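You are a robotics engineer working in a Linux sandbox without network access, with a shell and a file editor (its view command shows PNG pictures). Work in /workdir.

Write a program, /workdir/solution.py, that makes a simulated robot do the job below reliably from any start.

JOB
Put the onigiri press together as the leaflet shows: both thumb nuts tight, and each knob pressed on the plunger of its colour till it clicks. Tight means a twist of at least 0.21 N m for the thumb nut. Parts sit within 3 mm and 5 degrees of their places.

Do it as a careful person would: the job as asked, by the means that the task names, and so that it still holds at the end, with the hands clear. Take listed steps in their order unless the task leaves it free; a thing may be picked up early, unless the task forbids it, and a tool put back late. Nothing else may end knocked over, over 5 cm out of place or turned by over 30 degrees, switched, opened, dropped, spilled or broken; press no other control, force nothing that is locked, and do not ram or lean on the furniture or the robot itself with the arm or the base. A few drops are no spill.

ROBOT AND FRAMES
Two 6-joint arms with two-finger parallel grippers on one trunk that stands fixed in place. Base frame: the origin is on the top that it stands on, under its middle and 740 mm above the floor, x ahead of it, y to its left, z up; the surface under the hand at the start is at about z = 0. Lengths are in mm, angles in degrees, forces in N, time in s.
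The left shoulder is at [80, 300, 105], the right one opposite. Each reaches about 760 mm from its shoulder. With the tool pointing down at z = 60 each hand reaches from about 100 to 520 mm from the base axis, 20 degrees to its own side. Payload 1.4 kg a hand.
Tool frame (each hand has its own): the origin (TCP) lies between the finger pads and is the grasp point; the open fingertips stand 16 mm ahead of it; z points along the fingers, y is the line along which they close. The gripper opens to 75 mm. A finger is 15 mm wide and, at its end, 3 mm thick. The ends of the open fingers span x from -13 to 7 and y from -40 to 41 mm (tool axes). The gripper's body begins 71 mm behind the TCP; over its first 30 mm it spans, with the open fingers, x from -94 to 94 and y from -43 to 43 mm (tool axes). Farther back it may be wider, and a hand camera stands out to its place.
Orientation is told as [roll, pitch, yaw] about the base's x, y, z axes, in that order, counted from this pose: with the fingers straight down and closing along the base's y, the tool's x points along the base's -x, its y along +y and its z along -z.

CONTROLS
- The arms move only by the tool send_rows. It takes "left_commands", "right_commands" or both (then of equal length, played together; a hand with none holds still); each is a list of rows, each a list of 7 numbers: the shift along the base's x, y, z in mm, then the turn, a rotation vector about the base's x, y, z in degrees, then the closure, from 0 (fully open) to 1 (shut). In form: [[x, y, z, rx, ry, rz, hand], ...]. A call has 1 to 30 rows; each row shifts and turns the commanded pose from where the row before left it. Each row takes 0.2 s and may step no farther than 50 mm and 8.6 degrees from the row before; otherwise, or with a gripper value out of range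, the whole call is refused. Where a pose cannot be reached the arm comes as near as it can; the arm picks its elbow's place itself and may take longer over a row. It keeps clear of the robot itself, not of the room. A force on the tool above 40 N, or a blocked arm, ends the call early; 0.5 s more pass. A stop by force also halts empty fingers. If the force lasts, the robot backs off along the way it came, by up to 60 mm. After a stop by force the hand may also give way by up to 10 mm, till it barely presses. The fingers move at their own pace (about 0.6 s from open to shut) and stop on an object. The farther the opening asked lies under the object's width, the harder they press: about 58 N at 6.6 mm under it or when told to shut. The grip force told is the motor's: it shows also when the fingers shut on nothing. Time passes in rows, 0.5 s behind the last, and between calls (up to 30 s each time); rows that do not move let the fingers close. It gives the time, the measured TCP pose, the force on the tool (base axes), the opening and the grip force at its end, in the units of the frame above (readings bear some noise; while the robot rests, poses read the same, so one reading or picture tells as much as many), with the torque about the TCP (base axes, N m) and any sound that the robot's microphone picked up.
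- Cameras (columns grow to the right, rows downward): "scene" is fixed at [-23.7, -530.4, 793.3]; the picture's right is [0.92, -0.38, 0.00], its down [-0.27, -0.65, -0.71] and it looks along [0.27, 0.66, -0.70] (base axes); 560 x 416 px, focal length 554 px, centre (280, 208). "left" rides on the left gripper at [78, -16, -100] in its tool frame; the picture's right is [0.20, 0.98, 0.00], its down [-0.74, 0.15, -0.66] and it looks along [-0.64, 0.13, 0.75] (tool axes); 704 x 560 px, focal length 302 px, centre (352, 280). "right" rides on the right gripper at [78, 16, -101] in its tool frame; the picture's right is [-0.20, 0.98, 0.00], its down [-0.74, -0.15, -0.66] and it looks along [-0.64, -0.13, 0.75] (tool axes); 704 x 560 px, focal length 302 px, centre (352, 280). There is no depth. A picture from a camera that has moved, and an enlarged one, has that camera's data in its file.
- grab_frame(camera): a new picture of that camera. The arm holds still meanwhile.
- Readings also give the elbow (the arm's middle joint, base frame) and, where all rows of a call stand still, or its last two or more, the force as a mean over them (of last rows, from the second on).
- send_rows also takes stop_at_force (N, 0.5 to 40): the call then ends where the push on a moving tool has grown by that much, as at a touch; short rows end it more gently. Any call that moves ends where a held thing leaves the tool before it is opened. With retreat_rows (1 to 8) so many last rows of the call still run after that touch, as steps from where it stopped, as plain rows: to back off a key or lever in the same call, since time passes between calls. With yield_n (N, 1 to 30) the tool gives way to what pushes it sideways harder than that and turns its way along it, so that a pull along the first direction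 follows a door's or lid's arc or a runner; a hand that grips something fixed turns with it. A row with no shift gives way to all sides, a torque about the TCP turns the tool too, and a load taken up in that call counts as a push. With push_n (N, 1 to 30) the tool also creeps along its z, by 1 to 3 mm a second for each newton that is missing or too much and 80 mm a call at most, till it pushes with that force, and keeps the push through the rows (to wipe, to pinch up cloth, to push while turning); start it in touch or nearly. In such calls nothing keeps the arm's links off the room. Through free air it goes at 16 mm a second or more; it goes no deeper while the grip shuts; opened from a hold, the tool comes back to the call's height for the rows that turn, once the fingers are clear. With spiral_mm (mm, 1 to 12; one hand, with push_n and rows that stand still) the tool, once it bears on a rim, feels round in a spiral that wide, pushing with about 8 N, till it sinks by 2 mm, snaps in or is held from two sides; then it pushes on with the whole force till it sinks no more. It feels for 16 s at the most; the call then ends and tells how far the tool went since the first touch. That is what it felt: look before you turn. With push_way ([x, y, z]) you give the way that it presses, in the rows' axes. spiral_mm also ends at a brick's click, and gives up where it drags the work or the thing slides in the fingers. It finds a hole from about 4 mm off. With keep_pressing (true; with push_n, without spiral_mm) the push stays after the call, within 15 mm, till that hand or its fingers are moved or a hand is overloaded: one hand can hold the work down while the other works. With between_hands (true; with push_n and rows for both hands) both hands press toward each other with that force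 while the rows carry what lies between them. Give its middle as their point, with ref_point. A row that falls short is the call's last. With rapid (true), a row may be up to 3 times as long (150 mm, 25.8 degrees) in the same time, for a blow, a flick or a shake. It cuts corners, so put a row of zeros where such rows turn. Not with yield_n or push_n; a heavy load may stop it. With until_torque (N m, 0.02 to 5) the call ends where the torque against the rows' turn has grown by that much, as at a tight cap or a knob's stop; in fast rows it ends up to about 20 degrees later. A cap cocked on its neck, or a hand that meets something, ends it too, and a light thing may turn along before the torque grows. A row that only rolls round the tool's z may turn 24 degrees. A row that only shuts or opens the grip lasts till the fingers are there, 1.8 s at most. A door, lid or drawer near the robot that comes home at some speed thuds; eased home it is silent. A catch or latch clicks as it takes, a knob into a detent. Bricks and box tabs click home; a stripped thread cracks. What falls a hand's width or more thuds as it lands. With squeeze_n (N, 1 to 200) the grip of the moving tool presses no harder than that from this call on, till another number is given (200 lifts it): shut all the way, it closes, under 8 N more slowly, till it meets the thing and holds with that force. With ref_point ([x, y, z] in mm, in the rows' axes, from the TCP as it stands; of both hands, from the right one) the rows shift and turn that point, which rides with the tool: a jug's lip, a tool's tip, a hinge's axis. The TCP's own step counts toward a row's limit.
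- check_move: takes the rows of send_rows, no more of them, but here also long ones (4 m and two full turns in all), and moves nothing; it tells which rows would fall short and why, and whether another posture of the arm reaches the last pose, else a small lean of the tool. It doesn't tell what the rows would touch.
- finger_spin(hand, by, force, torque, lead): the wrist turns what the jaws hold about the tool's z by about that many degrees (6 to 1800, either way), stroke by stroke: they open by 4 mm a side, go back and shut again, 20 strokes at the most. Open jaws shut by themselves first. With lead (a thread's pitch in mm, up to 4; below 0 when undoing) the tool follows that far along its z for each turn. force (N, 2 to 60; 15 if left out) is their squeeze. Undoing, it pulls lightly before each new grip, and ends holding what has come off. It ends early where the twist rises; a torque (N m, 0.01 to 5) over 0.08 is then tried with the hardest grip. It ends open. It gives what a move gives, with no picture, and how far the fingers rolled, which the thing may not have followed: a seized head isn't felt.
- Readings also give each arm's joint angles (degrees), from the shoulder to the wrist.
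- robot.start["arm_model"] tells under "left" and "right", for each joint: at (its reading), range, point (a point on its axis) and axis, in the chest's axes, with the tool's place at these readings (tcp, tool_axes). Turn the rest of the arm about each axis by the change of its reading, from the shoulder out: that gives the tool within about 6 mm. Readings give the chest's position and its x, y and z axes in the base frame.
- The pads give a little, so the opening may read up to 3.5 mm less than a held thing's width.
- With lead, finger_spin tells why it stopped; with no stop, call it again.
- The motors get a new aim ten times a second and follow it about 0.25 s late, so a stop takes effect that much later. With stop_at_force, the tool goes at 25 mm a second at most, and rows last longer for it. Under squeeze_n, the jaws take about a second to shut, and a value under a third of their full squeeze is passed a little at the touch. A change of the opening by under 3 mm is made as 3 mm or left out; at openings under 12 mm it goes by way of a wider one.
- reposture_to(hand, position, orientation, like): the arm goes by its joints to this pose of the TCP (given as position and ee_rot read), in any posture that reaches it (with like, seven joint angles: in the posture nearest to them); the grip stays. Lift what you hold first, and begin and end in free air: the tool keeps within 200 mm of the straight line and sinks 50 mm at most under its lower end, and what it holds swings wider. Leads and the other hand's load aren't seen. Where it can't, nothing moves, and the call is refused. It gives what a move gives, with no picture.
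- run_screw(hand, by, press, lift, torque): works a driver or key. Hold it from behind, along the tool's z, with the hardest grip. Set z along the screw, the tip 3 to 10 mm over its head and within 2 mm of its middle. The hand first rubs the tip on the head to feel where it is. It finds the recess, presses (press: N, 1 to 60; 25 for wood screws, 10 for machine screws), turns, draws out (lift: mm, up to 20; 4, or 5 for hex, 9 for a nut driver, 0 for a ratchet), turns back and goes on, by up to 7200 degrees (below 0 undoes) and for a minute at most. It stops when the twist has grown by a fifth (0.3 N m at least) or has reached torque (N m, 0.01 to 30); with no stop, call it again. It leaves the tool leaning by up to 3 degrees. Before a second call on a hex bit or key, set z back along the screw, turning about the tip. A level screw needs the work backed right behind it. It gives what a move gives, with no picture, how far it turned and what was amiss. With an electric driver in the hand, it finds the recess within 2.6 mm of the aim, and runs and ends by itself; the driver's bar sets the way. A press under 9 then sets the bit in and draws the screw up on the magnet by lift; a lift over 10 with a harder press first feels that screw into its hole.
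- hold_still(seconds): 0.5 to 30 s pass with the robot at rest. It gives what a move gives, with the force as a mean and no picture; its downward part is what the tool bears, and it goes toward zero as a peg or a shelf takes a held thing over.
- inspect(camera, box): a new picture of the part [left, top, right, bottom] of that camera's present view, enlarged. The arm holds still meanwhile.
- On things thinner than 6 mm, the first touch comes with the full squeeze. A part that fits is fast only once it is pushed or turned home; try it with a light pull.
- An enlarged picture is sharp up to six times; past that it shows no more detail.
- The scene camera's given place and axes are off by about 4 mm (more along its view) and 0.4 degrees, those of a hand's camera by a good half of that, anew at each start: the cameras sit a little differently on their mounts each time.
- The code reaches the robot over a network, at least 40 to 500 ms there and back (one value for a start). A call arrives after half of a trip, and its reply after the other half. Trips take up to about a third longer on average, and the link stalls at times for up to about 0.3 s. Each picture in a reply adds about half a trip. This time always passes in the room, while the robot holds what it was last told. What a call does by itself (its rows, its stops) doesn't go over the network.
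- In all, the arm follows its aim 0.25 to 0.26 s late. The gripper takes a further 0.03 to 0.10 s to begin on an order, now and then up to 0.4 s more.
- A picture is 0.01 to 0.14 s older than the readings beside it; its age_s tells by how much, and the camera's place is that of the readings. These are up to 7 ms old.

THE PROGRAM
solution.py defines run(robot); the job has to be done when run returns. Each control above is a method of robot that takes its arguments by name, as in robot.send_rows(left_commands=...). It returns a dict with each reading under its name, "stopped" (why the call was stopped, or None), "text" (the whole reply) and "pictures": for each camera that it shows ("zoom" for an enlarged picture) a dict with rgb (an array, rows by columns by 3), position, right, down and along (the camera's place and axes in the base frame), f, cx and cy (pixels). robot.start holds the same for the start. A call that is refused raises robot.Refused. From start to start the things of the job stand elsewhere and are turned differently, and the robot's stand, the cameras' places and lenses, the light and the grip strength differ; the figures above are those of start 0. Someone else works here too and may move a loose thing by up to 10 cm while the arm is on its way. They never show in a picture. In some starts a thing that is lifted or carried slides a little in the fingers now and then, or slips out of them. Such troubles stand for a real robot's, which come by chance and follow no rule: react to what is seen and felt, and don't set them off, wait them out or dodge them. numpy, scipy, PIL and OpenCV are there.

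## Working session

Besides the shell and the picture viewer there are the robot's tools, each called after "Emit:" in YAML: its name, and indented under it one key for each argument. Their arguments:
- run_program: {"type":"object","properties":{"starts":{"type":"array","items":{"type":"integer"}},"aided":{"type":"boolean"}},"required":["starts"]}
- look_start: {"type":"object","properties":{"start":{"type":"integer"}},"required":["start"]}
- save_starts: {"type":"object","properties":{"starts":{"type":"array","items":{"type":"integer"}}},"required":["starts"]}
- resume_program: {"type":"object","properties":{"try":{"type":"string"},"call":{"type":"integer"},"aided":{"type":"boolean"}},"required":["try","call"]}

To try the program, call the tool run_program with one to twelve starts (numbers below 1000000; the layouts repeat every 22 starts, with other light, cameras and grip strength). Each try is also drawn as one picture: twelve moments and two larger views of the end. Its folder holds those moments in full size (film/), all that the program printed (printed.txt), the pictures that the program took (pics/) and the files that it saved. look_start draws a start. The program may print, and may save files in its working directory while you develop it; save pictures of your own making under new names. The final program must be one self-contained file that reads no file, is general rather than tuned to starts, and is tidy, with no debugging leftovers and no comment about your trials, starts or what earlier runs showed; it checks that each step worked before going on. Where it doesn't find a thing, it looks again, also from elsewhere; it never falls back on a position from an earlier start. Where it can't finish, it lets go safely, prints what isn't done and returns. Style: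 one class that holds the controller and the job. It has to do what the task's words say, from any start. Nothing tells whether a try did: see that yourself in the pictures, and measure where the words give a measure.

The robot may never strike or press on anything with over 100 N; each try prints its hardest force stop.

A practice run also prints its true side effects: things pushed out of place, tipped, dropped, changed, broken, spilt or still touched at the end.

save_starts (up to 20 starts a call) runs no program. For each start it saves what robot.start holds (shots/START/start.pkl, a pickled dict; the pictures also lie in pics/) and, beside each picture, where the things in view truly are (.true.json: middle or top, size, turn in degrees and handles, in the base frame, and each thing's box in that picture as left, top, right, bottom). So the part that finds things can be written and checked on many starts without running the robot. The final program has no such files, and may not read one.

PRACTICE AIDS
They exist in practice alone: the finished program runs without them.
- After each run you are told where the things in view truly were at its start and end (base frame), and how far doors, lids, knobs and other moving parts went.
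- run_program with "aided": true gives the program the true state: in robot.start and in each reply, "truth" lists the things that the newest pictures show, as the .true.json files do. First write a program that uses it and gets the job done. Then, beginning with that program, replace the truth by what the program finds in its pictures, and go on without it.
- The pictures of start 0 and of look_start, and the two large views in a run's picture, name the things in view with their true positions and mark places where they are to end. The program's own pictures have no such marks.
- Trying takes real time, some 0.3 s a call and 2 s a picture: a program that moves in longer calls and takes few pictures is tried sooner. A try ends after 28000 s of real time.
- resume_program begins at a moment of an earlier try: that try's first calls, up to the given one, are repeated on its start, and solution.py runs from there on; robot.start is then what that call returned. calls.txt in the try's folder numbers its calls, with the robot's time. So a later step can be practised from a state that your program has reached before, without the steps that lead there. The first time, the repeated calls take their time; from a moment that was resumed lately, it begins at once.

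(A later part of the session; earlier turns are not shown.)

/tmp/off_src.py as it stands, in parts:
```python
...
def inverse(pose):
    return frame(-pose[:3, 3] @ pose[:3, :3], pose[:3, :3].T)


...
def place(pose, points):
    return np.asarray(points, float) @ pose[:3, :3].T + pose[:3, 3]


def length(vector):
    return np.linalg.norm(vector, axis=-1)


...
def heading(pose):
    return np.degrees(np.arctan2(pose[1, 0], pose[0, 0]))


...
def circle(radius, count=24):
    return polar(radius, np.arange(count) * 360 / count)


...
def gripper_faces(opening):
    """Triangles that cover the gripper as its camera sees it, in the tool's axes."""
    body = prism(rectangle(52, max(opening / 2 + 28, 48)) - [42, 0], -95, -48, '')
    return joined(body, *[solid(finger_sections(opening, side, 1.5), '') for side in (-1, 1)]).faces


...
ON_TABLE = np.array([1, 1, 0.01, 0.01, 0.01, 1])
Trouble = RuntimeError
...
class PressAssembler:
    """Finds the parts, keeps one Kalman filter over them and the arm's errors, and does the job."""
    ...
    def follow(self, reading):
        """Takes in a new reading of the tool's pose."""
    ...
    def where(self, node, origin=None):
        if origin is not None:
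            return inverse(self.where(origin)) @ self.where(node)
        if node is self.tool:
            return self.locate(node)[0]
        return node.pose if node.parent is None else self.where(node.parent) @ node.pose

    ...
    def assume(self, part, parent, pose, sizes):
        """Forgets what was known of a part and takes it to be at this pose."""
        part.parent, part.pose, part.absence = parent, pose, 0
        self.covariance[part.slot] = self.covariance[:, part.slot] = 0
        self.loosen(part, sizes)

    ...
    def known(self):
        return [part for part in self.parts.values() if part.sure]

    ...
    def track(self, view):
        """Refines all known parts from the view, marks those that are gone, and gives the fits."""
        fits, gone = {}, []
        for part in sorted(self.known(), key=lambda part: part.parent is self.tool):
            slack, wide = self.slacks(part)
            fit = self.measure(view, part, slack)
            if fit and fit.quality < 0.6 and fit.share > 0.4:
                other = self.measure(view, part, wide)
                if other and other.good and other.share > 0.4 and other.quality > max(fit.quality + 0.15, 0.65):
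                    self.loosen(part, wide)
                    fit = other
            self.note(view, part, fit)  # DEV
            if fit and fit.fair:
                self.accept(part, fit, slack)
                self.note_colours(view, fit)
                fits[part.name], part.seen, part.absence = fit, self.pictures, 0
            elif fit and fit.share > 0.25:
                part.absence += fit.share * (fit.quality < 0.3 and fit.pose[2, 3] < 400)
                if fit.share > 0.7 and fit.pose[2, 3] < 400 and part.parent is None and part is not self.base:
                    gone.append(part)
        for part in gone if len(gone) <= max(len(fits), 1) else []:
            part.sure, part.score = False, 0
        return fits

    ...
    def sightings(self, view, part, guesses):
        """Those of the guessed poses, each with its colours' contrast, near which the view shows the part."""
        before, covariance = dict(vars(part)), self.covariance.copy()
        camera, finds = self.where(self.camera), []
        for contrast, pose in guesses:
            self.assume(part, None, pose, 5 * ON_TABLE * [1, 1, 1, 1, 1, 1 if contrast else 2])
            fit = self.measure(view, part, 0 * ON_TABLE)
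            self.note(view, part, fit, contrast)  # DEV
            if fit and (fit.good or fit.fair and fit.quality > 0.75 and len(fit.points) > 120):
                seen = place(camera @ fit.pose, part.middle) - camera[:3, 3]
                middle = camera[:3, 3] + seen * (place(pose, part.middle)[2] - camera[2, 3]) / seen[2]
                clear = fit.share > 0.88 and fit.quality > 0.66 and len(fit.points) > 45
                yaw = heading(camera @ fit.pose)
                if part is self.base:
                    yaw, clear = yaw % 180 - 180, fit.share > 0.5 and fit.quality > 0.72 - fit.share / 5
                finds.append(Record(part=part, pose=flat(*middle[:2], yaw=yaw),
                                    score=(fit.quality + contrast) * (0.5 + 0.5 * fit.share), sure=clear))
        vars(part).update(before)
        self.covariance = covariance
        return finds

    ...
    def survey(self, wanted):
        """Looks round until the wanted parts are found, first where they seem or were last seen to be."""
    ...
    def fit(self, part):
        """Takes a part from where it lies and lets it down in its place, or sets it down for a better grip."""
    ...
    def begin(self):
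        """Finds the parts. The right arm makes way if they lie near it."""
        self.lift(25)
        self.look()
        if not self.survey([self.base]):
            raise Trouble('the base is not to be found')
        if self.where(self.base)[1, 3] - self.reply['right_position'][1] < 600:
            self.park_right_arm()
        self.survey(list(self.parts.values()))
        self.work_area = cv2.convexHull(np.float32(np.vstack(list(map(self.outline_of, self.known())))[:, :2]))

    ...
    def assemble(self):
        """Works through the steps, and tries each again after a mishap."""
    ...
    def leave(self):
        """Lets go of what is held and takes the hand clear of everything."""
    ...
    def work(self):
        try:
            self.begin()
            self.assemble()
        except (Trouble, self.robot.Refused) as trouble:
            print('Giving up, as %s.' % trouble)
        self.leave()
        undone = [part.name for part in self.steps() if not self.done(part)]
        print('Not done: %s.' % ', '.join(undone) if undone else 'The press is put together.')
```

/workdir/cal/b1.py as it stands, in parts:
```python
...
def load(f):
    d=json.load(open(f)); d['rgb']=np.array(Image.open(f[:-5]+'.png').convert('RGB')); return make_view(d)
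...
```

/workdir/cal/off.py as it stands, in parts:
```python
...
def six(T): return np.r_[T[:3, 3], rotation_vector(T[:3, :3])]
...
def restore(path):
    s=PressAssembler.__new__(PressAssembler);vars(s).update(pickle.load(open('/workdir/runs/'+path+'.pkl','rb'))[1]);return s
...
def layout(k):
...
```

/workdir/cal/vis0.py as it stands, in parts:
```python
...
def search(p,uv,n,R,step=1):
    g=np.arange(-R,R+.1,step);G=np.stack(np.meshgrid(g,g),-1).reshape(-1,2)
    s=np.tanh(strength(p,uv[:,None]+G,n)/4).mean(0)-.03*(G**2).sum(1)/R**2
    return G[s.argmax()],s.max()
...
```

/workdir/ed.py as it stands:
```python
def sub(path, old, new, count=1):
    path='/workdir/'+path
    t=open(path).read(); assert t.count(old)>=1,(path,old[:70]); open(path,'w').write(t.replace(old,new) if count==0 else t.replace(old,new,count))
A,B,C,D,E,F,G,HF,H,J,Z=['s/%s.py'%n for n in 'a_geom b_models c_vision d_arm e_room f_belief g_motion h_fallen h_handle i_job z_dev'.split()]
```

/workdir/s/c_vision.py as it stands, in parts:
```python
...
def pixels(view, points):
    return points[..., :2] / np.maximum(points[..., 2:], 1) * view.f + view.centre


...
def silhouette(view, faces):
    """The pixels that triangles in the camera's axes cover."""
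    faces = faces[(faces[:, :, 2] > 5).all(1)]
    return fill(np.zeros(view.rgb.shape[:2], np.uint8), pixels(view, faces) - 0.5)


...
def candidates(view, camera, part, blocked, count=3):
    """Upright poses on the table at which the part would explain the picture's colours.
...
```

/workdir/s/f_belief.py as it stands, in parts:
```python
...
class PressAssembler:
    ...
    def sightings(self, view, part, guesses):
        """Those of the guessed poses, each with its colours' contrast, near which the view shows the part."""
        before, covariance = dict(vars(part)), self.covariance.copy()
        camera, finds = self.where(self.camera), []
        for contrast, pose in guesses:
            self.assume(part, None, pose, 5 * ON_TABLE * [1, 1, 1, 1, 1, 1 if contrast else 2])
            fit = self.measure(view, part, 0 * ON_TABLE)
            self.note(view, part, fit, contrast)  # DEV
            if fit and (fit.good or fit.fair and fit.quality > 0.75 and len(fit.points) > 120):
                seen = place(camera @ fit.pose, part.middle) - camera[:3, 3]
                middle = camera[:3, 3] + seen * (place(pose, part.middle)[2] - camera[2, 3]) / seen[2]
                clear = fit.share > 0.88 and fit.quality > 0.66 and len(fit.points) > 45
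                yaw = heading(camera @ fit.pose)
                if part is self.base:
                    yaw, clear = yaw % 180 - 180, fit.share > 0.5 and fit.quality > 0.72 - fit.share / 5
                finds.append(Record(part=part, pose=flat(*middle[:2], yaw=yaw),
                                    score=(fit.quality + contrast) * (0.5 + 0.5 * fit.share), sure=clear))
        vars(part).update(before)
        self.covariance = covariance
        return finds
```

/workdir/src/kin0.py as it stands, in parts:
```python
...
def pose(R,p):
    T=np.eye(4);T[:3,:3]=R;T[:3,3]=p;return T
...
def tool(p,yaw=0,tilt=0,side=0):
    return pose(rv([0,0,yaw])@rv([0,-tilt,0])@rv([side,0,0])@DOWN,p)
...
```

```bash
cd /workdir; ls runs | tail -8; tail -25 runs/044_start224/log.txt | cut -c1-220; cat runs/044_start224/printed.txt | tail -12 | cut -c1-300; cat cal/b4.py; cat cal/b1.py | head -40
```

```text
042_start223
043_start219
044_start219
044_start221
044_start223
044_start224
044_start225
044_start226
  File "solution.py", line 2311, in travel
    super().travel(goal)
    ~~~~~~~~~~~~~~^^^^^^
  File "solution.py", line 1305, in travel
    return self.come_to_rest()
           ~~~~~~~~~~~~~~~~~^^
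  File "solution.py", line 1320, in come_to_rest
    raise Trouble('the arm is held back')
RuntimeError: the arm is held back

[50 t94] CHECKPOINT error call 50
[50 t94]      base sure [339.49 173.02   0.09  -0.9    0.51 -88.01]
[50 t94]      mould plate sure [443.77 173.32  -0.04   0.01  -0.01 -91.21]
[50 t94]      heart ring sure [316.87 362.87   0.11   0.1    0.19 135.53]
[50 t94]      heart plunger sure [294.47 -77.56   0.03   0.01  -0.01 130.09]
[50 t94]      pink knob sure [214.07 302.85  -0.13   0.     0.01  -1.05]
[50 t94]      triangle ring sure [231.6  110.32  -0.05   0.06   0.08 102.9 ]
[50 t94]      triangle plunger sure [470.34 -74.55   0.02  -0.03  -0.03  77.94]
[50 t94]      yellow knob sure [216.99 378.99   0.01   0.     0.01  -2.35]
[50 t94]      round ring sure [112.69 105.37  -0.08  -0.04   0.04   3.68]
[50 t94]      round plunger sure [365.15 -39.54   0.02  -0.    -0.02  -0.3 ]
[50 t94]      green knob sure [134.37 314.67  -0.03  -0.     0.     2.1 ]
[50 t94]      first thumb nut sure [431.45 319.6    0.03  -0.    -0.    28.8 ]
[50 t94]      second thumb nut sure [453.31 384.72   0.05   0.    -0.    32.6 ]
[50 t94]     errors [-0.03  0.36  1.37  3.82 -1.47 -1.13  0.03 -0.1   0.46 11.87  1.44 -3.53  0.34 -1.24  0.   -0.04  0.01 -0.    0.01 -0.02 -0.01] cam [ 1.65  1.33 -2.26 -0.3   0.23  0.19]
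CRASH
from b1 import *
PressAssembler.note=lambda *a: None
data=pickle.load(open('bars.pkl','rb')); out=[]
a=layout(224%22)
f='../runs/044_start224/pics/045_left.json'; v=load(f); a.follow(v.read@inverse(a.mount)); data.append((224,f,a.where(a.camera),a.bar.pose))
for k,f,cam,T in data:
    v=load(f); a=layout(k%22); a.follow(v.read@inverse(a.mount)); bar=a.bar; bar.sure=False
    blocked=silhouette(v,place(inverse(a.camera.pose),gripper_faces(75)))
    c=candidates(v,a.where(a.camera),bar,blocked)
    hit=[(i,s) for i,(s,p) in enumerate(c) if length((p-T)[:2,3])<60 and abs((heading(p)-heading(T)+90)%180-90)<14]
    fs=a.sightings(v,bar,c); ok=[x for x in fs if length((x.pose-T)[:2,3])<60]
    out.append('%d:%s%s%s'%(k,'%d/%.2f'%hit[0] if hit else 'MISS','' if any(x.sure for x in ok) else '?' if ok else '!','F'*(len(fs)-len(ok))))

    if not hit or any(x.sure for x in fs if not any(x is y for y in ok)): print(k,f[-13:-10],'true',six(T)[[0,1,5]],[(round(s,2),six(p)[[0,1,5]].round()) for s,p in c],[(x.sure,round(x.score,2),six(x.pose)[[0,1,5]].round()) for x in fs])
print(' '.join(out))
from off import *
from PIL import Image
def load(f):
    d=json.load(open(f)); d['rgb']=np.array(Image.open(f[:-5]+'.png').convert('RGB')); return make_view(d)
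if __name__=='__main__':
    ims=[]
    for n in ('045','002'):
        v=load('../runs/044_start224/pics/%s_left.json'%n)
        hsv=cv2.cvtColor(cv2.GaussianBlur(np.float32(v.rgb)/255,(0,0),1),cv2.COLOR_RGB2HSV)
        ims+= [np.hstack([v.rgb[:330,:,::-1], cv2.cvtColor(np.uint8(255*paint_maps(v)['wood'][:330]),cv2.COLOR_GRAY2BGR)])]
        if n=='045': print([hsv[y,x].round(2) for x,y in ((250,70),(300,82),(400,106),(200,40),(460,120),(440,140),(300,45))])
    cv2.imwrite('/tmp/m.png',np.vstack(ims))
```

```bash
cd /workdir; grep -n "lag" runs/044_start224/log.txt | tail -12 | cut -c1-200; grep -h " lag " runs/04[0-4]_*/log.txt runs/03[5-9]_*/log.txt | python3 -c "
import sys,re,numpy as np
L=np.array([[float(x) for x in re.search(r'lag \[(.*)\]',l)[1].split()] for l in sys.stdin if re.search(r'lag \[(.*)\]',l)])
a=np.linalg.norm(L[:,:3],axis=1); b=np.linalg.norm(L[:,3:],axis=1)
print(len(L),np.percentile(a,[50,90,99,99.9,100]),np.percentile(b,[50,90,99,99.9,100])); print(np.sort(a)[-25:].round(1))"; grep -c "held back" runs/0[34]*/log.txt | grep -v ":0"; tail -3 runs/044_start224/calls.txt | cut -c1-400
```

```text
19:[25 t42] lag [-3.12  1.4  -1.25 -0.52 -0.65 -0.22]
21:[29 t47] lag [ 0.67 -1.91  0.11 -0.17  0.21 -0.35]
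23:[33 t54] lag [ 0.25 -1.49 -0.97  0.04  0.19  0.14]
25:[35 t60] lag [-0.09  2.34  1.53  0.15 -0.12  0.46]
27:[37 t63] lag [-0.82  0.18  1.73 -0.02 -0.36 -0.83]
29:[39 t68] lag [-0.47 -1.4   1.89  0.45 -0.26 -0.07]
31:[41 t72] lag [-3.02  3.21  0.08  0.15 -0.42  0.51]
33:[43 t79] lag [ 4.25 -0.71 -3.03  0.01  0.47  0.11]
35:[45 t85] lag [ 1.79  0.69 -0.07 -0.21  0.42  0.08]
37:[47 t91] lag [  6.14 -13.22   1.39   3.25   1.04  -1.35]
38:[48 t92] lag [  5.87 -13.18   0.98   3.15   1.04  -1.35]
39:[49 t93] lag [  5.87 -13.18   0.98   3.15   1.04  -1.35]
4701 [ 2.22795871  4.01502179  9.04419151 25.89117045 29.53973256] [0.47423623 0.82060953 1.80914344 3.4800431  3.66968664]
[16.4 16.5 16.6 16.6 23.2 23.2 23.3 25.1 25.1 25.1 25.2 25.2 25.2 25.2
 25.3 25.3 25.7 25.7 25.8 25.9 26.  26.  29.4 29.5 29.5]
runs/041_start217/log.txt:1
runs/042_start221/log.txt:10
runs/044_start224/log.txt:2
48 92.2 s send_rows
49 93.2 s send_rows
50 94.2 s send_rows
```

```bash
cd /workdir; ls runs/044_start224/film | tail -3; ls runs/044_start224/*.png; sed -n 1,40p runs/044_start224/log.txt | cut -c1-200 | grep -v " lag "; cd cal; python3 -c "
from off import *
a=restore('044_start224/error'); print(a.tool.joints, six(a.where(a.tool)), a.leaflet, a.reply['left_contact_force'], a.reply['left_elbow'])"
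```

```text
09_79s.png
10_91s.png
11_94s.png
runs/044_start224/film.png
[2 t1]   look x1.0 2.2s bas? q0.67 v0.5; moupla? q0.65 v0.9; hearin? q0.58 v1.0; secthunut? q0.70 v1.0
[5 t9]   look x1.0 2.2s bas q0.62 v0.6 s6; firthunut q0.62 v1.0; moupla? q0.72 v0.9; moupla? q0.71 v0.9; pinkno? q0.69 v1.0; yelkno? q0.84 v0.6; secthunut? q0.73 v1.0
[6 t9]   look x3.3 0.5s firthunut! q0.35 v0.9
[10 t16]   look x1.0 2.6s bas q0.66 v0.7; pinkno q0.79 v0.8; secthunut q0.85 v1.0; moupla? q0.73 v0.9; moupla? q0.73 v0.9; hearin? q0.81 v1.0; yelkno? q0.67 v1.0; firthunut? q0.85 v0.6; hearin? q0.81 
[14 t22]   look x1.0 0.5s moupla q0.65 v0.5; secthunut q0.69 v1.0; firthunut? q0.52 v1.0; firthunut? q0.76 v1.0
[15 t22]   look x3.3 0.3s secthunut! q0.40 v0.9
[17 t26]   look x1.0 0.5s moupla q0.81 v0.7 s13; secthunut? q0.75 v1.0; secthunut? q0.78 v1.0; firthunut? q0.70 v1.0; secthunut? q0.79 v1.0
[19 t32]   look x1.0 0.8s bas q0.61 v0.4 s10; moupla q0.83 v0.5; heaplu? q0.68 v1.0; heaplu? q0.51 v1.0; tririn? q0.90 v0.7; rourin? q0.52 v1.0; rouplu? q0.65 v1.0
[21 t35]   look x1.0 0.7s bas q0.54 v0.5 s11; moupla q0.79 v0.6; heaplu q0.73 v1.0; pinkno q0.86 v1.0; yelkno q0.84 v1.0; tririn? q0.67 v1.0; triplu? q0.80 v1.0; rouplu? q0.72 v1.0; tririn? q0.67 v1.0
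[23 t38]   look x1.0 0.4s bas q0.54 v0.3 s6; heaplu q0.64 v0.6; tririn q0.71 v0.7; rouplu q0.80 v0.4
[24 t38]   look x3.3 0.3s rourin? q0.73 v1.0; rourin? q0.75 v1.0
[26 t42]   look x1.0 0.6s bas q0.77 v0.9 s10; moupla q0.88 v0.9; hearin q0.89 v1.0; heaplu q0.85 v1.0; pinkno q0.74 v1.0; tririn q0.79 v1.0; triplu q0.87 v1.0; yelkno q0.85 v1.0; rouplu q0.79 v1.0; fi
[30 t47]   look x1.0 0.4s heaplu q0.82 v1.0; pinkno q0.85 v0.6; yelkno q0.85 v1.0; rourin q0.88 v1.0; grekno q0.80 v1.0
[34 t54]   look x1.0 0.3s 
[36 t60]   look x1.0 0.5s bas q0.69 v0.9; moupla q0.85 v1.0; hearin q0.76 v0.9; pinkno q0.87 v0.5; tririn q0.69 v0.6; triplu q0.81 v1.0; yelkno q0.88 v1.0; rouplu q0.74 v0.6; firthunut q0.86 v1.0; sec
[38 t63]   look x1.0 0.5s bas q0.68 v0.6; moupla q0.87 v0.9; hearin q0.73 v1.0; pinkno! q0.92 v0.3; triplu q0.72 v1.0; yelkno q0.79 v1.0 c0.5; firthunut q0.87 v1.0; secthunut q0.89 v1.0
[40 t68]   look x1.0 0.3s 
[42 t72]   look x1.0 0.5s hearin q0.87 v0.3; pinkno q0.82 v0.8; yelkno q0.87 v1.0; rourin q0.77 v0.5; grekno q0.88 v1.0; secthunut q0.72 v0.6
[44 t79]   look x1.0 0.4s hearin q0.78 v0.9; heaplu q0.76 v1.0; pinkno q0.81 v1.0; tririn q0.79 v0.3; rourin q0.83 v1.0; rouplu q0.74 v0.7
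[46 t85]   look x1.0 0.4s bas q0.52 v0.6; hearin q0.78 v1.0; pinkno q0.82 v0.3; yelkno q0.74 v0.8; secthunut q0.82 v1.0
[50 t94] Traceback (most recent call last):
[ 54.03  39.09  34.95  81.89  72.38 -62.82] [330.17 -89.85 189.08 138.07  77.6  -22.57] 520 [0.2, -0.3, -0.1] [169.9, 149.0, 309.0]
```

View /workdir/runs/044_start224/film/11_94s.png

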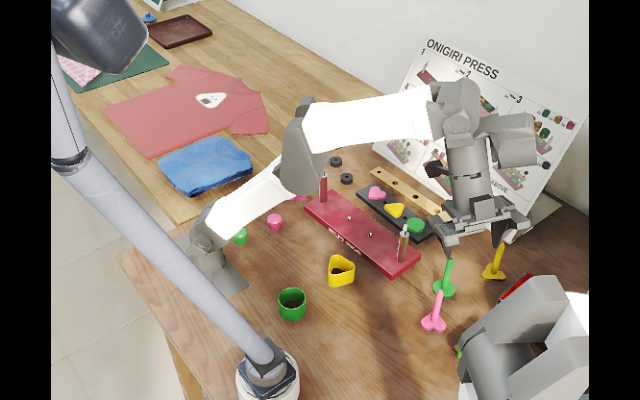

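```bash
cd /workdir; cat runs/044_start224/printed.txt | head -20 | cut -c1-300; cd cal; python3 -c "
from off import *
a=restore('044_start224/error'); print(a.reply['text']); print(a.reply['right_position'], six(a.command))"
```

```text
CRASH
time_s: 94.2
left_position: [335.4, -101.6, 203.6]
left_ee_rot: [15.2, -25.6, -124.1]
left_contact_force: [0.2, -0.3, -0.1]
left_mean force: [0.48, -0.12, -0.1]
left_torque: [-0.13, -0.14, -0.02]
left_opening: 75.0
left_grasp_force: 0.0
left_joint angles: [54.0, 39.3, 0.0, 34.6, 82.1, 72.4, -62.8]
left_elbow: [169.9, 149.0, 309.0]
right_position: [261.9, -419.6, 158.6]
right_ee_rot: [-0.1, -0.3, -30.0]
right_contact_force: [0.7, 0.2, -0.1]
right_mean force: [0.34, 0.22, -0.3]
right_torque: [-0.01, -0.01, 0.0]
right_opening: 75.0
right_grasp_force: 0.0
right_joint angles: [-30.5, 1.5, 0.0, 95.4, 82.8, 90.1, -0.5]
right_elbow: [83.0, -314.0, 368.9]
left joints allow a turn about the tool's z of: [50.0, -10.0]
chest position: [0.1, 0.1, 105.0]
chest axes: [[1.0, 0.0, 0.0], [0.0, 1.0, 0.0], [0.0, 0.0, 1.0]]
[261.9, -419.6, 158.6] [ 335.4  -101.6   203.6   133.35   76.02  -21.2 ]
```

```bash
cd /workdir/cal; cat off.py | head -60; time python3 b4.py 2>&1 | cut -c1-900
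```

```text
import os;os.environ['OMP_NUM_THREADS']='1';os.environ['OPENBLAS_NUM_THREADS']='1'
import sys,pickle,glob,time,json
exec(compile(''.join(open(f).read() for f in sorted(glob.glob('/workdir/s/[a-x]_*.py'))),'/tmp/off_src.py','exec'))
open('/tmp/off_src.py','w').write(''.join(open(f).read() for f in sorted(glob.glob('/workdir/s/[a-x]_*.py'))))
np.set_printoptions(precision=2, suppress=True, linewidth=200)
def six(T): return np.r_[T[:3, 3], rotation_vector(T[:3, :3])]
def tpose(t):
    T=flat(*t['centre'][:2],0,t['yaw']);n=t['name']
    return T@flat(0,-4.3 if 'triangle' in n else .8 if 'heart' in n else 0)
def restore(path):
    s=PressAssembler.__new__(PressAssembler);vars(s).update(pickle.load(open('/workdir/runs/'+path+'.pkl','rb'))[1]);return s
FILL={7:[('green knob',250,420)],3:[('thumb nut',300,430)],20:[('thumb nut',330,350)]}
def layout(k):
    a=PressAssembler(Record(start=pickle.load(open(f'/workdir/shots/{k}/start.pkl','rb'))))
    th=json.load(open(f'/workdir/shots/{k}/pics/000_right.true.json'))['things']+[dict(name=n,centre=[x,y,0],yaw=0) for n,x,y in FILL.get(k,[])]
    for t in th:
        for p in a.parts.values():
            if p.pose is None and (t['name'].split()[-2:]==p.name.split()[-2:] or p.kind=='base' and 'press base' in t['name']):
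                a.assume(p,None,tpose(t if p.kind!='base' else {**t,'yaw':t['yaw']%180-180}),ON_TABLE);p.sure=True;break
    a.place_leaflet();return a
202 022 true [520. 177. -88.] [(0.22, array([409., 478.,   4.])), (0.19, array([593., 110.,  92.])), (0.16, array([172., 453.,   8.]))] []
224 012 true [520. 177. -88.] [(0.21, array([529., 297.,  16.])), (0.19, array([587., 165.,  92.])), (0.18, array([431., 593., 144.]))] []
224 032 true [520. 177. -88.] [(0.21, array([597., 119., 156.])), (0.21, array([503., 849., 104.])), (0.21, array([ 291., -121.,  136.]))] []
122:0/0.40! 123:0/0.44 124:0/0.52 125:0/0.47 126:0/0.44 126:0/0.47 126:0/0.42 127:0/0.41? 128:0/0.35 129:0/0.39 130:0/0.41 138:0/0.29? 143:0/0.44 143:0/0.48 200:0/0.42 200:0/0.51? 202:0/0.26! 202:MISS! 203:0/0.42 203:0/0.39! 204:0/0.45 204:0/0.35? 206:1/0.23! 207:0/0.47 208:0/0.41 209:0/0.44 210:0/0.44 211:0/0.45 212:0/0.44 213:0/0.42 214:0/0.47 214:0/0.42 214:0/0.27 215:0/0.41! 216:0/0.30? 216:0/0.32 217:0/0.42? 217:0/0.38! 218:0/0.48 219:0/0.44! 220:0/0.40! 220:0/0.40? 220:0/0.49 221:0/0.42 222:0/0.36 222:0/0.45! 223:0/0.39 223:0/0.38F 223:0/0.39 223:0/0.20! 224:1/0.18! 224:MISS! 224:MISS! 224:0/0.33? 226:0/0.33? 226:0/0.33! 224:0/0.33?
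real	0m33.110s
user	0m32.721s
sys	0m0.368s
```

```bash
cd /workdir/cal; cat > b5.py <<'E'
from b1 import *
notes=[]
PressAssembler.note=lambda s,v,p,fit,c=None: notes.append((fit,c))
data=pickle.load(open('bars.pkl','rb')); ims=[]
a=layout(224%22)
f='../runs/044_start224/pics/045_left.json'; v=load(f); a.follow(v.read@inverse(a.mount)); data.append((224,f,a.where(a.camera),a.bar.pose))
for k,f,cam,T in data:
    v=load(f); a=layout(k%22); a.follow(v.read@inverse(a.mount)); bar=a.bar; bar.sure=False
    blocked=silhouette(v,place(inverse(a.camera.pose),gripper_faces(75)))
    c=candidates(v,a.where(a.camera),bar,blocked)
    hit=[(s,p) for i,(s,p) in enumerate(c) if length((p-T)[:2,3])<60 and abs((heading(p)-heading(T)+90)%180-90)<14]
    if not hit: continue
    notes.clear(); fs=a.sightings(v,bar,hit[:1]); fit=notes[0][0]
    if fit is None: print(k,'none'); continue
    if not fs or not fs[0].sure:
        print(k,f[-13:-10],'q%.2f c%.2f v%.2f n%d d%.0f'%(fit.quality,fit.colour,fit.share,len(fit.points),length(fit.pose[:3,3])),'found' if fs else '')
        im=v.rgb[...,::-1].copy(); sp=pixels(v,place(fit.pose,fit.points))
        for (u,w),e in zip(sp,fit.errors): cv2.circle(im,(int(u*8-4),int(w*8-4)),5,(255,0,0) if abs(e)<1.2 else (0,0,255),-1,cv2.LINE_AA,3)
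        m=sp.mean(0).astype(int); im=np.pad(im,((100,100),(200,200),(0,0)))[m[1]:m[1]+200,m[0]:m[0]+400].copy(); cv2.putText(im,str(k),(5,15),0,.5,(0,0,0),2); ims.append(im)
while len(ims)%4: ims.append(0*ims[0])
cv2.imwrite('/tmp/m.png',np.vstack([np.hstack(ims[i:i+4]) for i in range(0,len(ims),4)]))
E
python3 b5.py
```

```text
122 007 q0.33 c0.19 v0.62 n121 d500 
127 006 q0.62 c0.87 v1.00 n249 d328 found
138 037 q0.56 c0.94 v1.00 n150 d530 found
200 028 q0.88 c0.99 v0.86 n164 d427 found
202 005 q0.38 c0.52 v1.00 n179 d488 
203 034 q0.33 c0.35 v1.00 n158 d501 
204 020 q0.85 c0.97 v0.80 n147 d513 found
206 005 q0.48 c0.80 v0.48 n82 d445 
215 006 q0.44 c0.95 v1.00 n254 d318 
216 015 q0.89 c0.99 v0.84 n217 d344 found
217 014 q0.93 c0.92 v0.86 n247 d333 found
217 023 q0.34 c0.89 v0.84 n186 d418 
219 024 q0.47 c0.99 v1.00 n186 d484 
220 none
220 009 q0.85 c0.82 v0.81 n175 d401 found
222 011 q0.31 c0.18 v0.84 n158 d434 
223 086 q0.44 c0.31 v0.84 n128 d513 
224 006 q0.29 c0.24 v0.87 n124 d499 
224 045 q0.65 c0.91 v1.00 n217 d446 found
226 031 q0.51 c0.88 v0.75 n110 d522 found
226 079 q0.33 c0.19 v0.71 n122 d454 
224 045 q0.65 c0.91 v1.00 n217 d446 found
```

View /tmp/m.png

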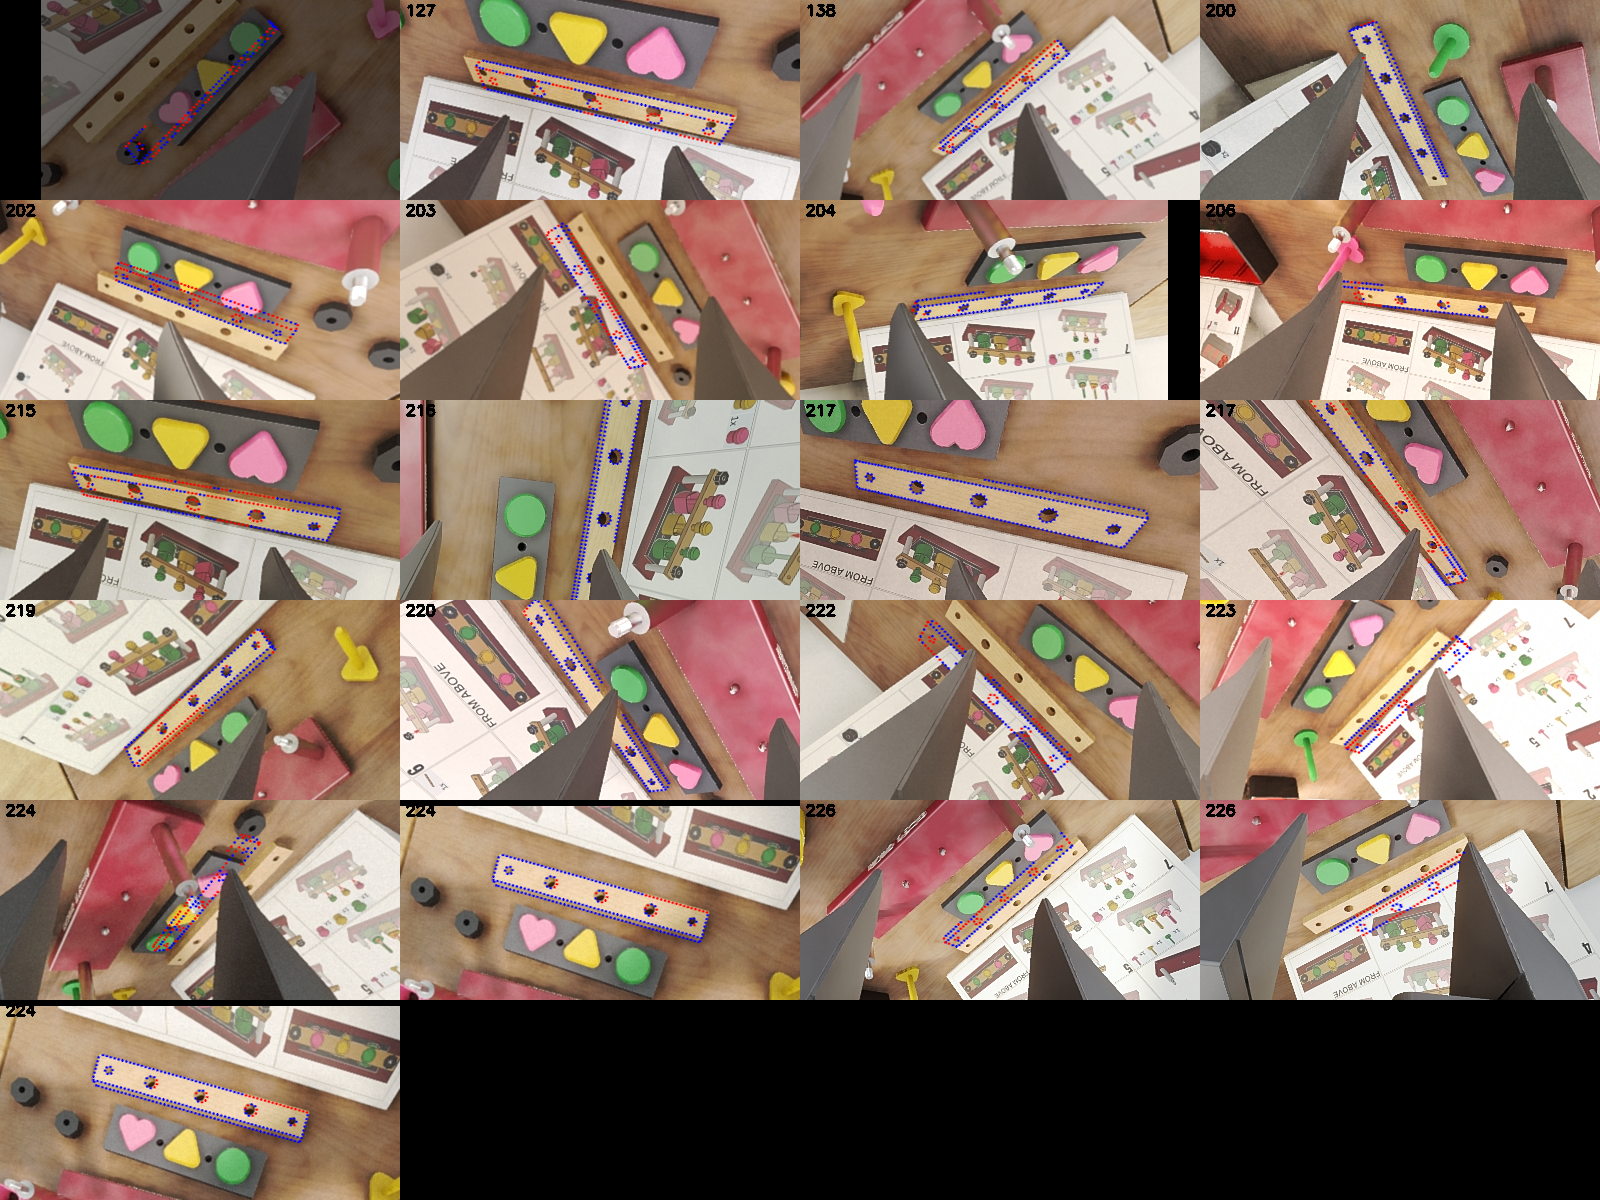

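```bash
cd /workdir; cat cal/d1.py | head -60; python3 - <<'E'
from ed import *
sub(F,"""            self.assume(part, None, pose, 5 * ON_TABLE * [1, 1, 1, 1, 1, 1 if contrast else 2])
""","""            if contrast:
                self.assume(part, self.camera, inverse(camera) @ pose, (3, 3, 5, 1.5, 1.5, 4))
            else:
                self.assume(part, None, pose, 5 * ON_TABLE * [1, 1, 1, 1, 1, 2])
""")
E
cd cal; python3 b5.py
```

```text
import os;os.environ['OMP_NUM_THREADS']='1';os.environ['OPENBLAS_NUM_THREADS']='1'
import sys,pickle,glob,time
exec(''.join(open('/workdir/s/'+f).read() for f in ['a_geom.py','b_models.py','c_vision.py','d_arm.py','f_belief.py']))
def tpose(t):
    T=flat(*t['centre'][:2],0,t['yaw']);n=t['name']
    return T@flat(0,-4.3 if 'triangle' in n else .8 if 'heart' in n else 0)
class A(PressAssembler):
    def note(s,view,part,fit,contrast=None):
        if fit is None: return
        T=s.where(s.camera)@fit.pose
        d=min(length(tpose(t)[:2,3]-T[:2,3]) for t in s.th if t['name'].split()[-2:]==part.name.split()[-2:] or part.kind=='base' and 'press base' in t['name'])
        s.rows.append((s.run,s.k,part.name,contrast,d,fit.quality,fit.colour,fit.share,len(fit.points),fit.pose[2,3]))
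rows=[]
for run in sys.argv[1:]:
    L=pickle.load(open(f'runs/011_start{run}/log.pkl','rb'));a=A(Record(start=L['start']));a.rows=rows;a.run=run
    a.th=[t for src in [L['start']['truth']]+[e['truth'] for e in L['log']] for t in src];t0=time.time()
    for k,e in enumerate(L['log']):
        if e['tag']!='full':continue
        a.k=k;v=make_view(e['pic']);a.follow(v.read@inverse(a.mount));f=a.track(v);a.detect(v)
    out=[];E=[]
    for p in a.parts.values():
        if p.pose is None: out.append(p.name+' MISSING');continue
        if not p.sure: out.append(p.name+' hint')
        t=min((t for t in a.th if t['name'].split()[-2:]==p.name.split()[-2:] or p.kind=='base' and 'press base' in t['name']),key=lambda t:length(tpose(t)[:2,3]-p.pose[:2,3]))
        dy=(heading(p.pose)-t['yaw']+p.period/2)%(p.period or 1)-p.period/2;d=p.pose[:2,3]-tpose(t)[:2,3]
        if length(d)>20 or abs(dy)>5 and p.kind!='nut': out.append(f'{p.name} WRONG {d.round()} {dy:.0f}')
        else: E.append([*d,dy*(p.kind!='nut')])
    print(run,f'{time.time()-t0:.1f}s',np.mean(E,0).round(1),np.std(E,0).round(1),out,flush=True)
pickle.dump(rows,open(f'/tmp/rows{sys.argv[1]}.pkl','wb'))
122 007 q0.59 c0.92 v0.52 n115 d489 found
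124 009 q0.65 c0.94 v1.00 n261 d376 found
143 017 q0.31 c0.90 v1.00 n274 d347 
200 028 q0.91 c0.99 v0.86 n163 d429 found
202 005 q0.40 c0.98 v0.98 n173 d487 
203 034 q0.49 c0.95 v1.00 n158 d501 
204 020 q0.74 c0.97 v0.81 n153 d512 found
206 005 q0.49 c0.80 v0.48 n82 d444 
216 015 q0.89 c0.99 v0.84 n217 d344 found
217 014 q0.92 c0.92 v0.86 n248 d333 found
217 023 q0.87 c0.91 v0.85 n191 d415 found
220 005 q0.64 c0.82 v0.68 n113 d473 found
220 009 q0.49 c0.82 v0.80 n163 d421 
223 086 q0.56 c0.99 v0.97 n149 d511 found
224 006 q0.25 c0.92 v0.71 n102 d498 
224 045 q0.55 c0.91 v1.00 n213 d456 found
224 045 q0.55 c0.91 v1.00 n213 d456 found
```

```bash
cd /workdir; sed -i "s/'d_arm.py','f_belief.py'/'d_arm.py','e_room.py','f_belief.py'/; s/^class A(PressAssembler):/class A(PressAssembler):\n    def held(s): return None/" cal/d1.py
cat > /tmp/t.sh <<'E'
cd /workdir; (python3 cal/d1.py 1 3 5 6 7 11 13 16 18 19 21 24 2>&1 | cut -c1-200 > /tmp/o1) & (cd cal; python3 b5.py > /tmp/o2 2>&1); wait; cat /tmp/o1; grep -c found /tmp/o2; grep -v found /tmp/o2
E
bash /tmp/t.sh
python3 - <<'E'
from ed import *
sub(F,"(3, 3, 5, 1.5, 1.5, 4)","(3, 3, 10, 3, 3, 4)")
E
bash /tmp/t.sh
```

```text
1 13.8s [ 2.  -2.2  0.2] [0.5 0.8 0.4] []
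3 14.1s [-4.3 -2.8  0.2] [0.6 0.4 0.5] ['green knob hint', 'second thumb nut hint']
5 10.4s [-7.2 -0.6  0.4] [0.8 0.5 0.4] []
6 16.7s [-1.5  2.8  0.7] [1.9 1.2 0.6] []
7 14.1s [-2.6  0.2 -0. ] [0.7 0.9 0.2] []
11 17.7s [ 3.1  5.1 -0.1] [1.  0.6 1.4] ['triangle plunger hint', 'second thumb nut MISSING']
13 19.2s [ 1.4 -0.1  0.2] [0.5 0.7 0.6] ['round ring hint', 'first thumb nut hint']
16 15.3s [-6.8 -2.3  0.1] [0.7 0.5 0.6] ['triangle plunger hint', 'second thumb nut hint']
18 18.1s [-7.9 -0.9  0.3] [0.9 1.4 0.3] ['first thumb nut hint']
19 15.0s [ 6.2 -2.6  0.1] [1.1 1.1 0.6] []
21 19.3s [ 2.2 -0.8  0. ] [0.9 0.9 0.4] ['round plunger hint', 'second thumb nut MISSING']
24 14.2s [-2.5  1.4  0. ] [0.8 0.6 1.1] ['triangle plunger hint']
11
143 017 q0.31 c0.90 v1.00 n274 d347 
202 005 q0.40 c0.98 v0.98 n173 d487 
203 034 q0.49 c0.95 v1.00 n158 d501 
206 005 q0.49 c0.80 v0.48 n82 d444 
220 009 q0.49 c0.82 v0.80 n163 d421 
224 006 q0.25 c0.92 v0.71 n102 d498 
1 12.7s [ 2.4 -2.3  0.3] [0.6 0.9 0.4] ['heart ring hint']
3 13.6s [-5.2 -2.8  0.1] [0.4 0.4 0.5] ['green knob hint', 'second thumb nut hint']
5 9.3s [-6.9 -0.4  0.4] [0.8 0.5 0.4] []
6 15.4s [-1.1  2.7  0.7] [1.8 1.1 0.4] []
7 14.0s [-2.4  0.6  0.1] [0.7 0.8 0.3] []
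11 14.8s [5.1 6.3 0.5] [1.2 0.8 0.3] ['second thumb nut MISSING']
13 20.9s [ 0.9 -0.4  0.1] [0.5 0.7 0.6] ['first thumb nut hint']
16 14.6s [-6.5 -3.9 -0.1] [0.9 0.8 0.5] ['triangle plunger hint', 'second thumb nut MISSING']
18 17.9s [-7.2  0.5  0.2] [0.7 2.5 0.3] ['first thumb nut hint']
19 14.2s [ 7.6 -1.9 -0. ] [0.8 0.9 0.5] []
21 19.1s [ 2.4 -0.7  0. ] [0.9 0.8 0.5] ['round plunger hint', 'second thumb nut MISSING']
24 14.6s [-2.5  1.3  0. ] [0.9 0.6 1. ] ['triangle plunger hint']
11
202 005 q0.45 c0.98 v0.98 n178 d475 
224 006 q0.38 c0.92 v0.73 n105 d496 
```

```bash
cd /workdir; python3 - <<'E'
from ed import *
sub(F,"            if contrast:\n","            if contrast and part is self.bar:\n")
sub(F,"5 * ON_TABLE * [1, 1, 1, 1, 1, 2]","5 * ON_TABLE * [1, 1, 1, 1, 1, 1 if contrast else 2]")
E
bash /tmp/t.sh
```

```text
1 13.5s [ 3.6 -1.8  0.3] [0.6 0.9 0.5] ['heart ring hint']
3 14.1s [-5.  -2.8  0.1] [0.5 0.4 0.4] ['green knob hint']
5 10.1s [-7.2 -0.4  0.3] [0.8 0.6 0.3] []
6 16.2s [-0.9  2.7  0.7] [1.9 1.2 0.5] []
7 13.5s [-2.2  0.4  0. ] [0.7 0.8 0.3] []
11 13.9s [4.7 5.9 0.4] [1.1 0.8 0.3] ['second thumb nut MISSING']
13 17.6s [ 1.8 -0.2  0.2] [1.  0.8 0.5] ['guide bar hint', 'first thumb nut hint']
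16 13.5s [-5.3 -2.4  0.1] [0.7 0.7 0.4] ['base WRONG [ -5. -54.] -0', 'triangle plunger hint', 'second thumb nut MISSING']
18 16.2s [-9.5 -1.1  0.1] [0.5 1.2 0.3] ['first thumb nut hint']
19 14.4s [ 6.7 -1.9  0.1] [0.8 0.9 0.5] []
21 20.5s [ 2.2 -1.   0.1] [0.9 0.8 0.6] ['round plunger hint', 'second thumb nut MISSING']
24 16.2s [-2.1  2.2  0.2] [0.5 0.7 1.1] ['triangle ring hint', 'triangle plunger hint']
11
202 005 q0.45 c0.98 v0.98 n178 d475 
224 006 q0.38 c0.92 v0.73 n105 d496 
```

```bash
cd /workdir; python3 cal/d1.py 16 >/dev/null; python3 - <<'E'
import pickle
for r in pickle.load(open('/tmp/rows16.pkl','rb')):
    if r[2]=='base': print(r[1],r[3] and round(r[3],2),'d%.0f q%.2f c%.2f v%.2f n%d z%.0f'%r[4:])
E
```

```text
1 0.87 d59 q0.66 c0.96 v0.52 n332 z303
1 0.39 d78 q0.12 c0.81 v0.47 n283 z296
1 0.38 d34 q0.16 c0.75 v0.55 n307 z329
2 None d59 q0.39 c0.78 v0.66 n274 z377
3 None d60 q0.33 c0.77 v0.79 n393 z309
5 None d58 q0.39 c0.73 v0.73 n366 z233
6 None d54 q0.27 c0.82 v0.84 n587 z244
```

```bash
cd /workdir; python3 - <<'E'
from ed import *
sub(F,"            if contrast and part is self.bar:\n","            if contrast:\n")
sub(F,"5 * ON_TABLE * [1, 1, 1, 1, 1, 1 if contrast else 2]","5 * ON_TABLE * [1, 1, 1, 1, 1, 2]")
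sub(F,"fit.share > 0.5 and fit.quality > 0.72 - fit.share / 5","fit.share > 0.62 and fit.quality > 0.72 - fit.share / 5")
sub(F,"""                if fit.share > 0.7 and fit.pose[2, 3] < 400 and part.parent is None and part is not self.base:
""","""                loose = part.parent is None and all(other.parent is not part for other in self.known())
                if loose and fit.share > 0.7 and fit.pose[2, 3] < 400:
""")
sub(J,"""        if not self.survey([self.base]):
            raise Trouble('the base is not to be found')
        if self.base.absence > 0.8:
""","""        if self.work_area is None:
            self.begin()
        if not self.survey([self.base]):
            raise Trouble('the base is not to be found')
        if self.base.absence > 0.8:
""")
sub(J,"""        try:
            self.begin()
            self.assemble()
        except (Trouble, self.robot.Refused) as trouble:
            print('Giving up, as %s.' % trouble)
        self.leave()
""","""        self.assemble()
        self.leave()
""")
sub(J,"""        if self.where(self.base)[1, 3] - self.reply['right_position'][1] < 600:
""","""        if self.reply['right_position'][1] > max(self.where(self.base)[1, 3] - 600, -400):
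""")
E
bash /tmp/t.sh; cat x/full.py; cat cal/mock.py | head -70; cd cal; python3 -c "
from off import *
print([round(layout(k).leaflet) for k in range(22)])"
```

```text
1 14.0s [ 2.4 -2.3  0.3] [0.6 0.9 0.4] ['heart ring hint']
3 14.8s [-5.2 -2.8  0.1] [0.4 0.4 0.5] ['green knob hint', 'second thumb nut hint']
5 10.4s [-6.9 -0.4  0.4] [0.8 0.5 0.4] []
6 16.9s [-0.6  2.8  0.7] [1.9 1.1 0.4] []
7 13.9s [-2.4  0.6  0.1] [0.7 0.8 0.3] []
11 15.2s [4.6 5.4 0.5] [1.4 1.  0.3] ['second thumb nut MISSING']
13 20.6s [ 0.9 -0.4  0.1] [0.5 0.7 0.6] ['first thumb nut hint']
16 14.8s [-5.8 -2.2  0. ] [0.7 0.5 0.5] ['triangle plunger hint', 'second thumb nut MISSING']
18 18.4s [-2.5  0.3  0.3] [1.  1.2 0.3] []
19 14.6s [ 7.6 -1.9 -0. ] [0.8 0.9 0.5] []
21 20.8s [-0.1 -0.7 -0.1] [1.2 1.2 0.5] ['round plunger hint', 'second thumb nut MISSING']
24 15.4s [-2.5  1.3  0. ] [0.9 0.6 1. ] ['triangle plunger hint']
11
202 005 q0.45 c0.98 v0.98 n178 d475 
224 006 q0.38 c0.92 v0.73 n105 d496 
def run(robot):
    a = Dev(robot) if not FROM else Dev.restore(robot, FROM)
    try:
        if not FROM:
            a.begin(); LOG('survey', len(a.known()), len(a.visited)); a.checkpoint('survey')
        a.assemble(); a.leave()
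        print('END', [p.name for p in a.steps() if not a.done(p)], 'cpu', round(time.process_time()))
    except Exception:
        LOG(traceback.format_exc()); a.checkpoint('error'); print('CRASH')
    a.state()
from off import *
def keepout(Ts,opening):
    p=[9.14,43.63,17.55,114.04,53.38,-5.59,49.4,-5.84,-1.29,78.14,34.31,55.23];Ts=np.array(Ts);Q=joint_angles(Ts);sw=np.radians(-Q[:,0]);U=np.c_[np.cos(sw),np.sin(sw),0*sw]
    B=gripper_balls(opening);P=np.einsum('nij,kj->nki',Ts[:,:3,:3],B[:,:3])+Ts[:,None,:3,3]-ARM_FOOT
    V=np.cross(UP,U);L=np.stack([(P*U[:,None]).sum(-1),(P*V[:,None]).sum(-1),P[...,2]],-1)
    q2=np.radians(Q[:,1])[:,None];x,z=L[...,0]-20,L[...,2]-105
    A=np.stack([x*np.cos(q2)-z*np.sin(q2),L[...,1],x*np.sin(q2)+z*np.cos(q2)],-1)
    d=[block_distances(P,np.array([block(0,0,-50,50.6,0,(15.3,89.2))]))-21.3,np.hypot(np.maximum(np.hypot(x,z)-29.3,0),np.maximum(abs(L[...,1])-7.9,0))-21.3,
       block_distances(A,np.array([block(-20,0,0,264,0,(30,16.9))]))-21.3,block_distances(P+ARM_FOOT,np.array([block(0,0,0,200,55)]))]
    return (np.array(d)-B[:,3]-4.5*(B[:,0]>20)).min((0,2))+4
class Bot:
    Refused=KeyError
    def __init__(s,start): s.start=start;s.T=read_pose(start);s.opening=75;s.checks=0;s.rows=0;s.block=0
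    def walk(s,rows):
        T=s.T;short=[]
        for i,r in enumerate(rows):
            G=frame(T[:3,3]+r[:3],frame(turn=r[3:6])[:3,:3]@T[:3,:3]);P=np.array(straight(T,G,6,3))
            ok=(keepout(P,s.opening)>0)&(s.a.margins(joint_angles(P))>-1.5)
            if not ok.all():
                short.append(i+1);n=ok.argmin()
                if s.real: return (P[n-1] if n else T),short
            T=G
        return T,short
    def check_move(s,left_commands):
        s.checks+=1;s.real=False;T,short=s.walk(left_commands)
        return {'text':'would fall short: row '+', '.join(map(str,short))+' (' if short else 'ok'}
    def send_rows(s,left_commands=None,right_commands=None,**k):
        short=[]
        if left_commands:
            s.real=True;s.rows+=len(left_commands);s.T,short=s.walk(left_commands);s.opening=max(75.5*(1-left_commands[-1][6]),s.block)
        if short: s.a.log.append('SHORT')
        return dict(left_position=s.T[:3,3],left_ee_rot=Rotation.from_matrix(s.T[:3,:3]@DOWN).as_euler('xyz',degrees=True),left_opening=s.opening,right_position=[260,-420,160],stopped=None,text='out of reach' if short else '',left_contact_force=[0,0,0],left_torque=[0,0,0])
class Mock(PressAssembler):
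    def look(s,*p,**k):
        s.pictures+=1
        for x in s.parts.values(): x.seen=s.pictures
        return {x.name:Record(good=True) for x in s.parts.values()}
    def said(s,*w):
        if w[0]=='plan': s.log.append('%s:%d/%.0f'%(''.join(x[:2] for x in w[1].split()),w[2],w[4]))
    def mishap(s,t):
        import traceback
        s.log.append('**%s@%s**'%(str(t)[:28],'<'.join(f.name for f in traceback.extract_tb(t.__traceback__)[::-1][:3])));s.bad+=1
    def finished(s,p):
        pass
    def grip(s,part,way):
        s.robot.block=way.width-1;return super().grip(part,way)
    def release(s,part,parent,*a,**k):
        s.robot.block=0;super().release(part,parent,*a,**k)
    def lower(s,part,target,radii=None):
        s.glide(target()@inverse(part.pose));return True
    def press_home(s,k): k.fast=True
    def tighten(s,nut):
        s.choose_sweep(nut);nut.fast=True;nut.pose=nut.pose@flat(z=-8)
def mock(k):
    a=layout(k);a.__class__=Mock;a.robot=Bot(a.robot.start);a.robot.a=a;a.log=[];a.bad=0
    a.work_area=cv2.convexHull(np.float32(np.vstack([a.outline_of(p) for p in a.known()])[:,:2]));a.lift(25)
    return a
if __name__=='__main__':
    for k in map(int,sys.argv[1:]):
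        t0=time.time();a=mock(k);a.assemble();a.leave();a.log+=['FAILED']*bool(a.next_step())
        print(k,'%.0fs'%(time.time()-t0),'chk',a.robot.checks,*[x for x in a.log if ':' not in x or float(x.split('/')[-1])>3.5 or '**' in x][:9],'picks',sum('/' in x for x in a.log),flush=True)
[567, 521, 505, 568, 555, 566, 572, 566, 564, 572, 572, 572, 571, 572, 564, 572, 572, 572, 572, 567, 573, 572]
```

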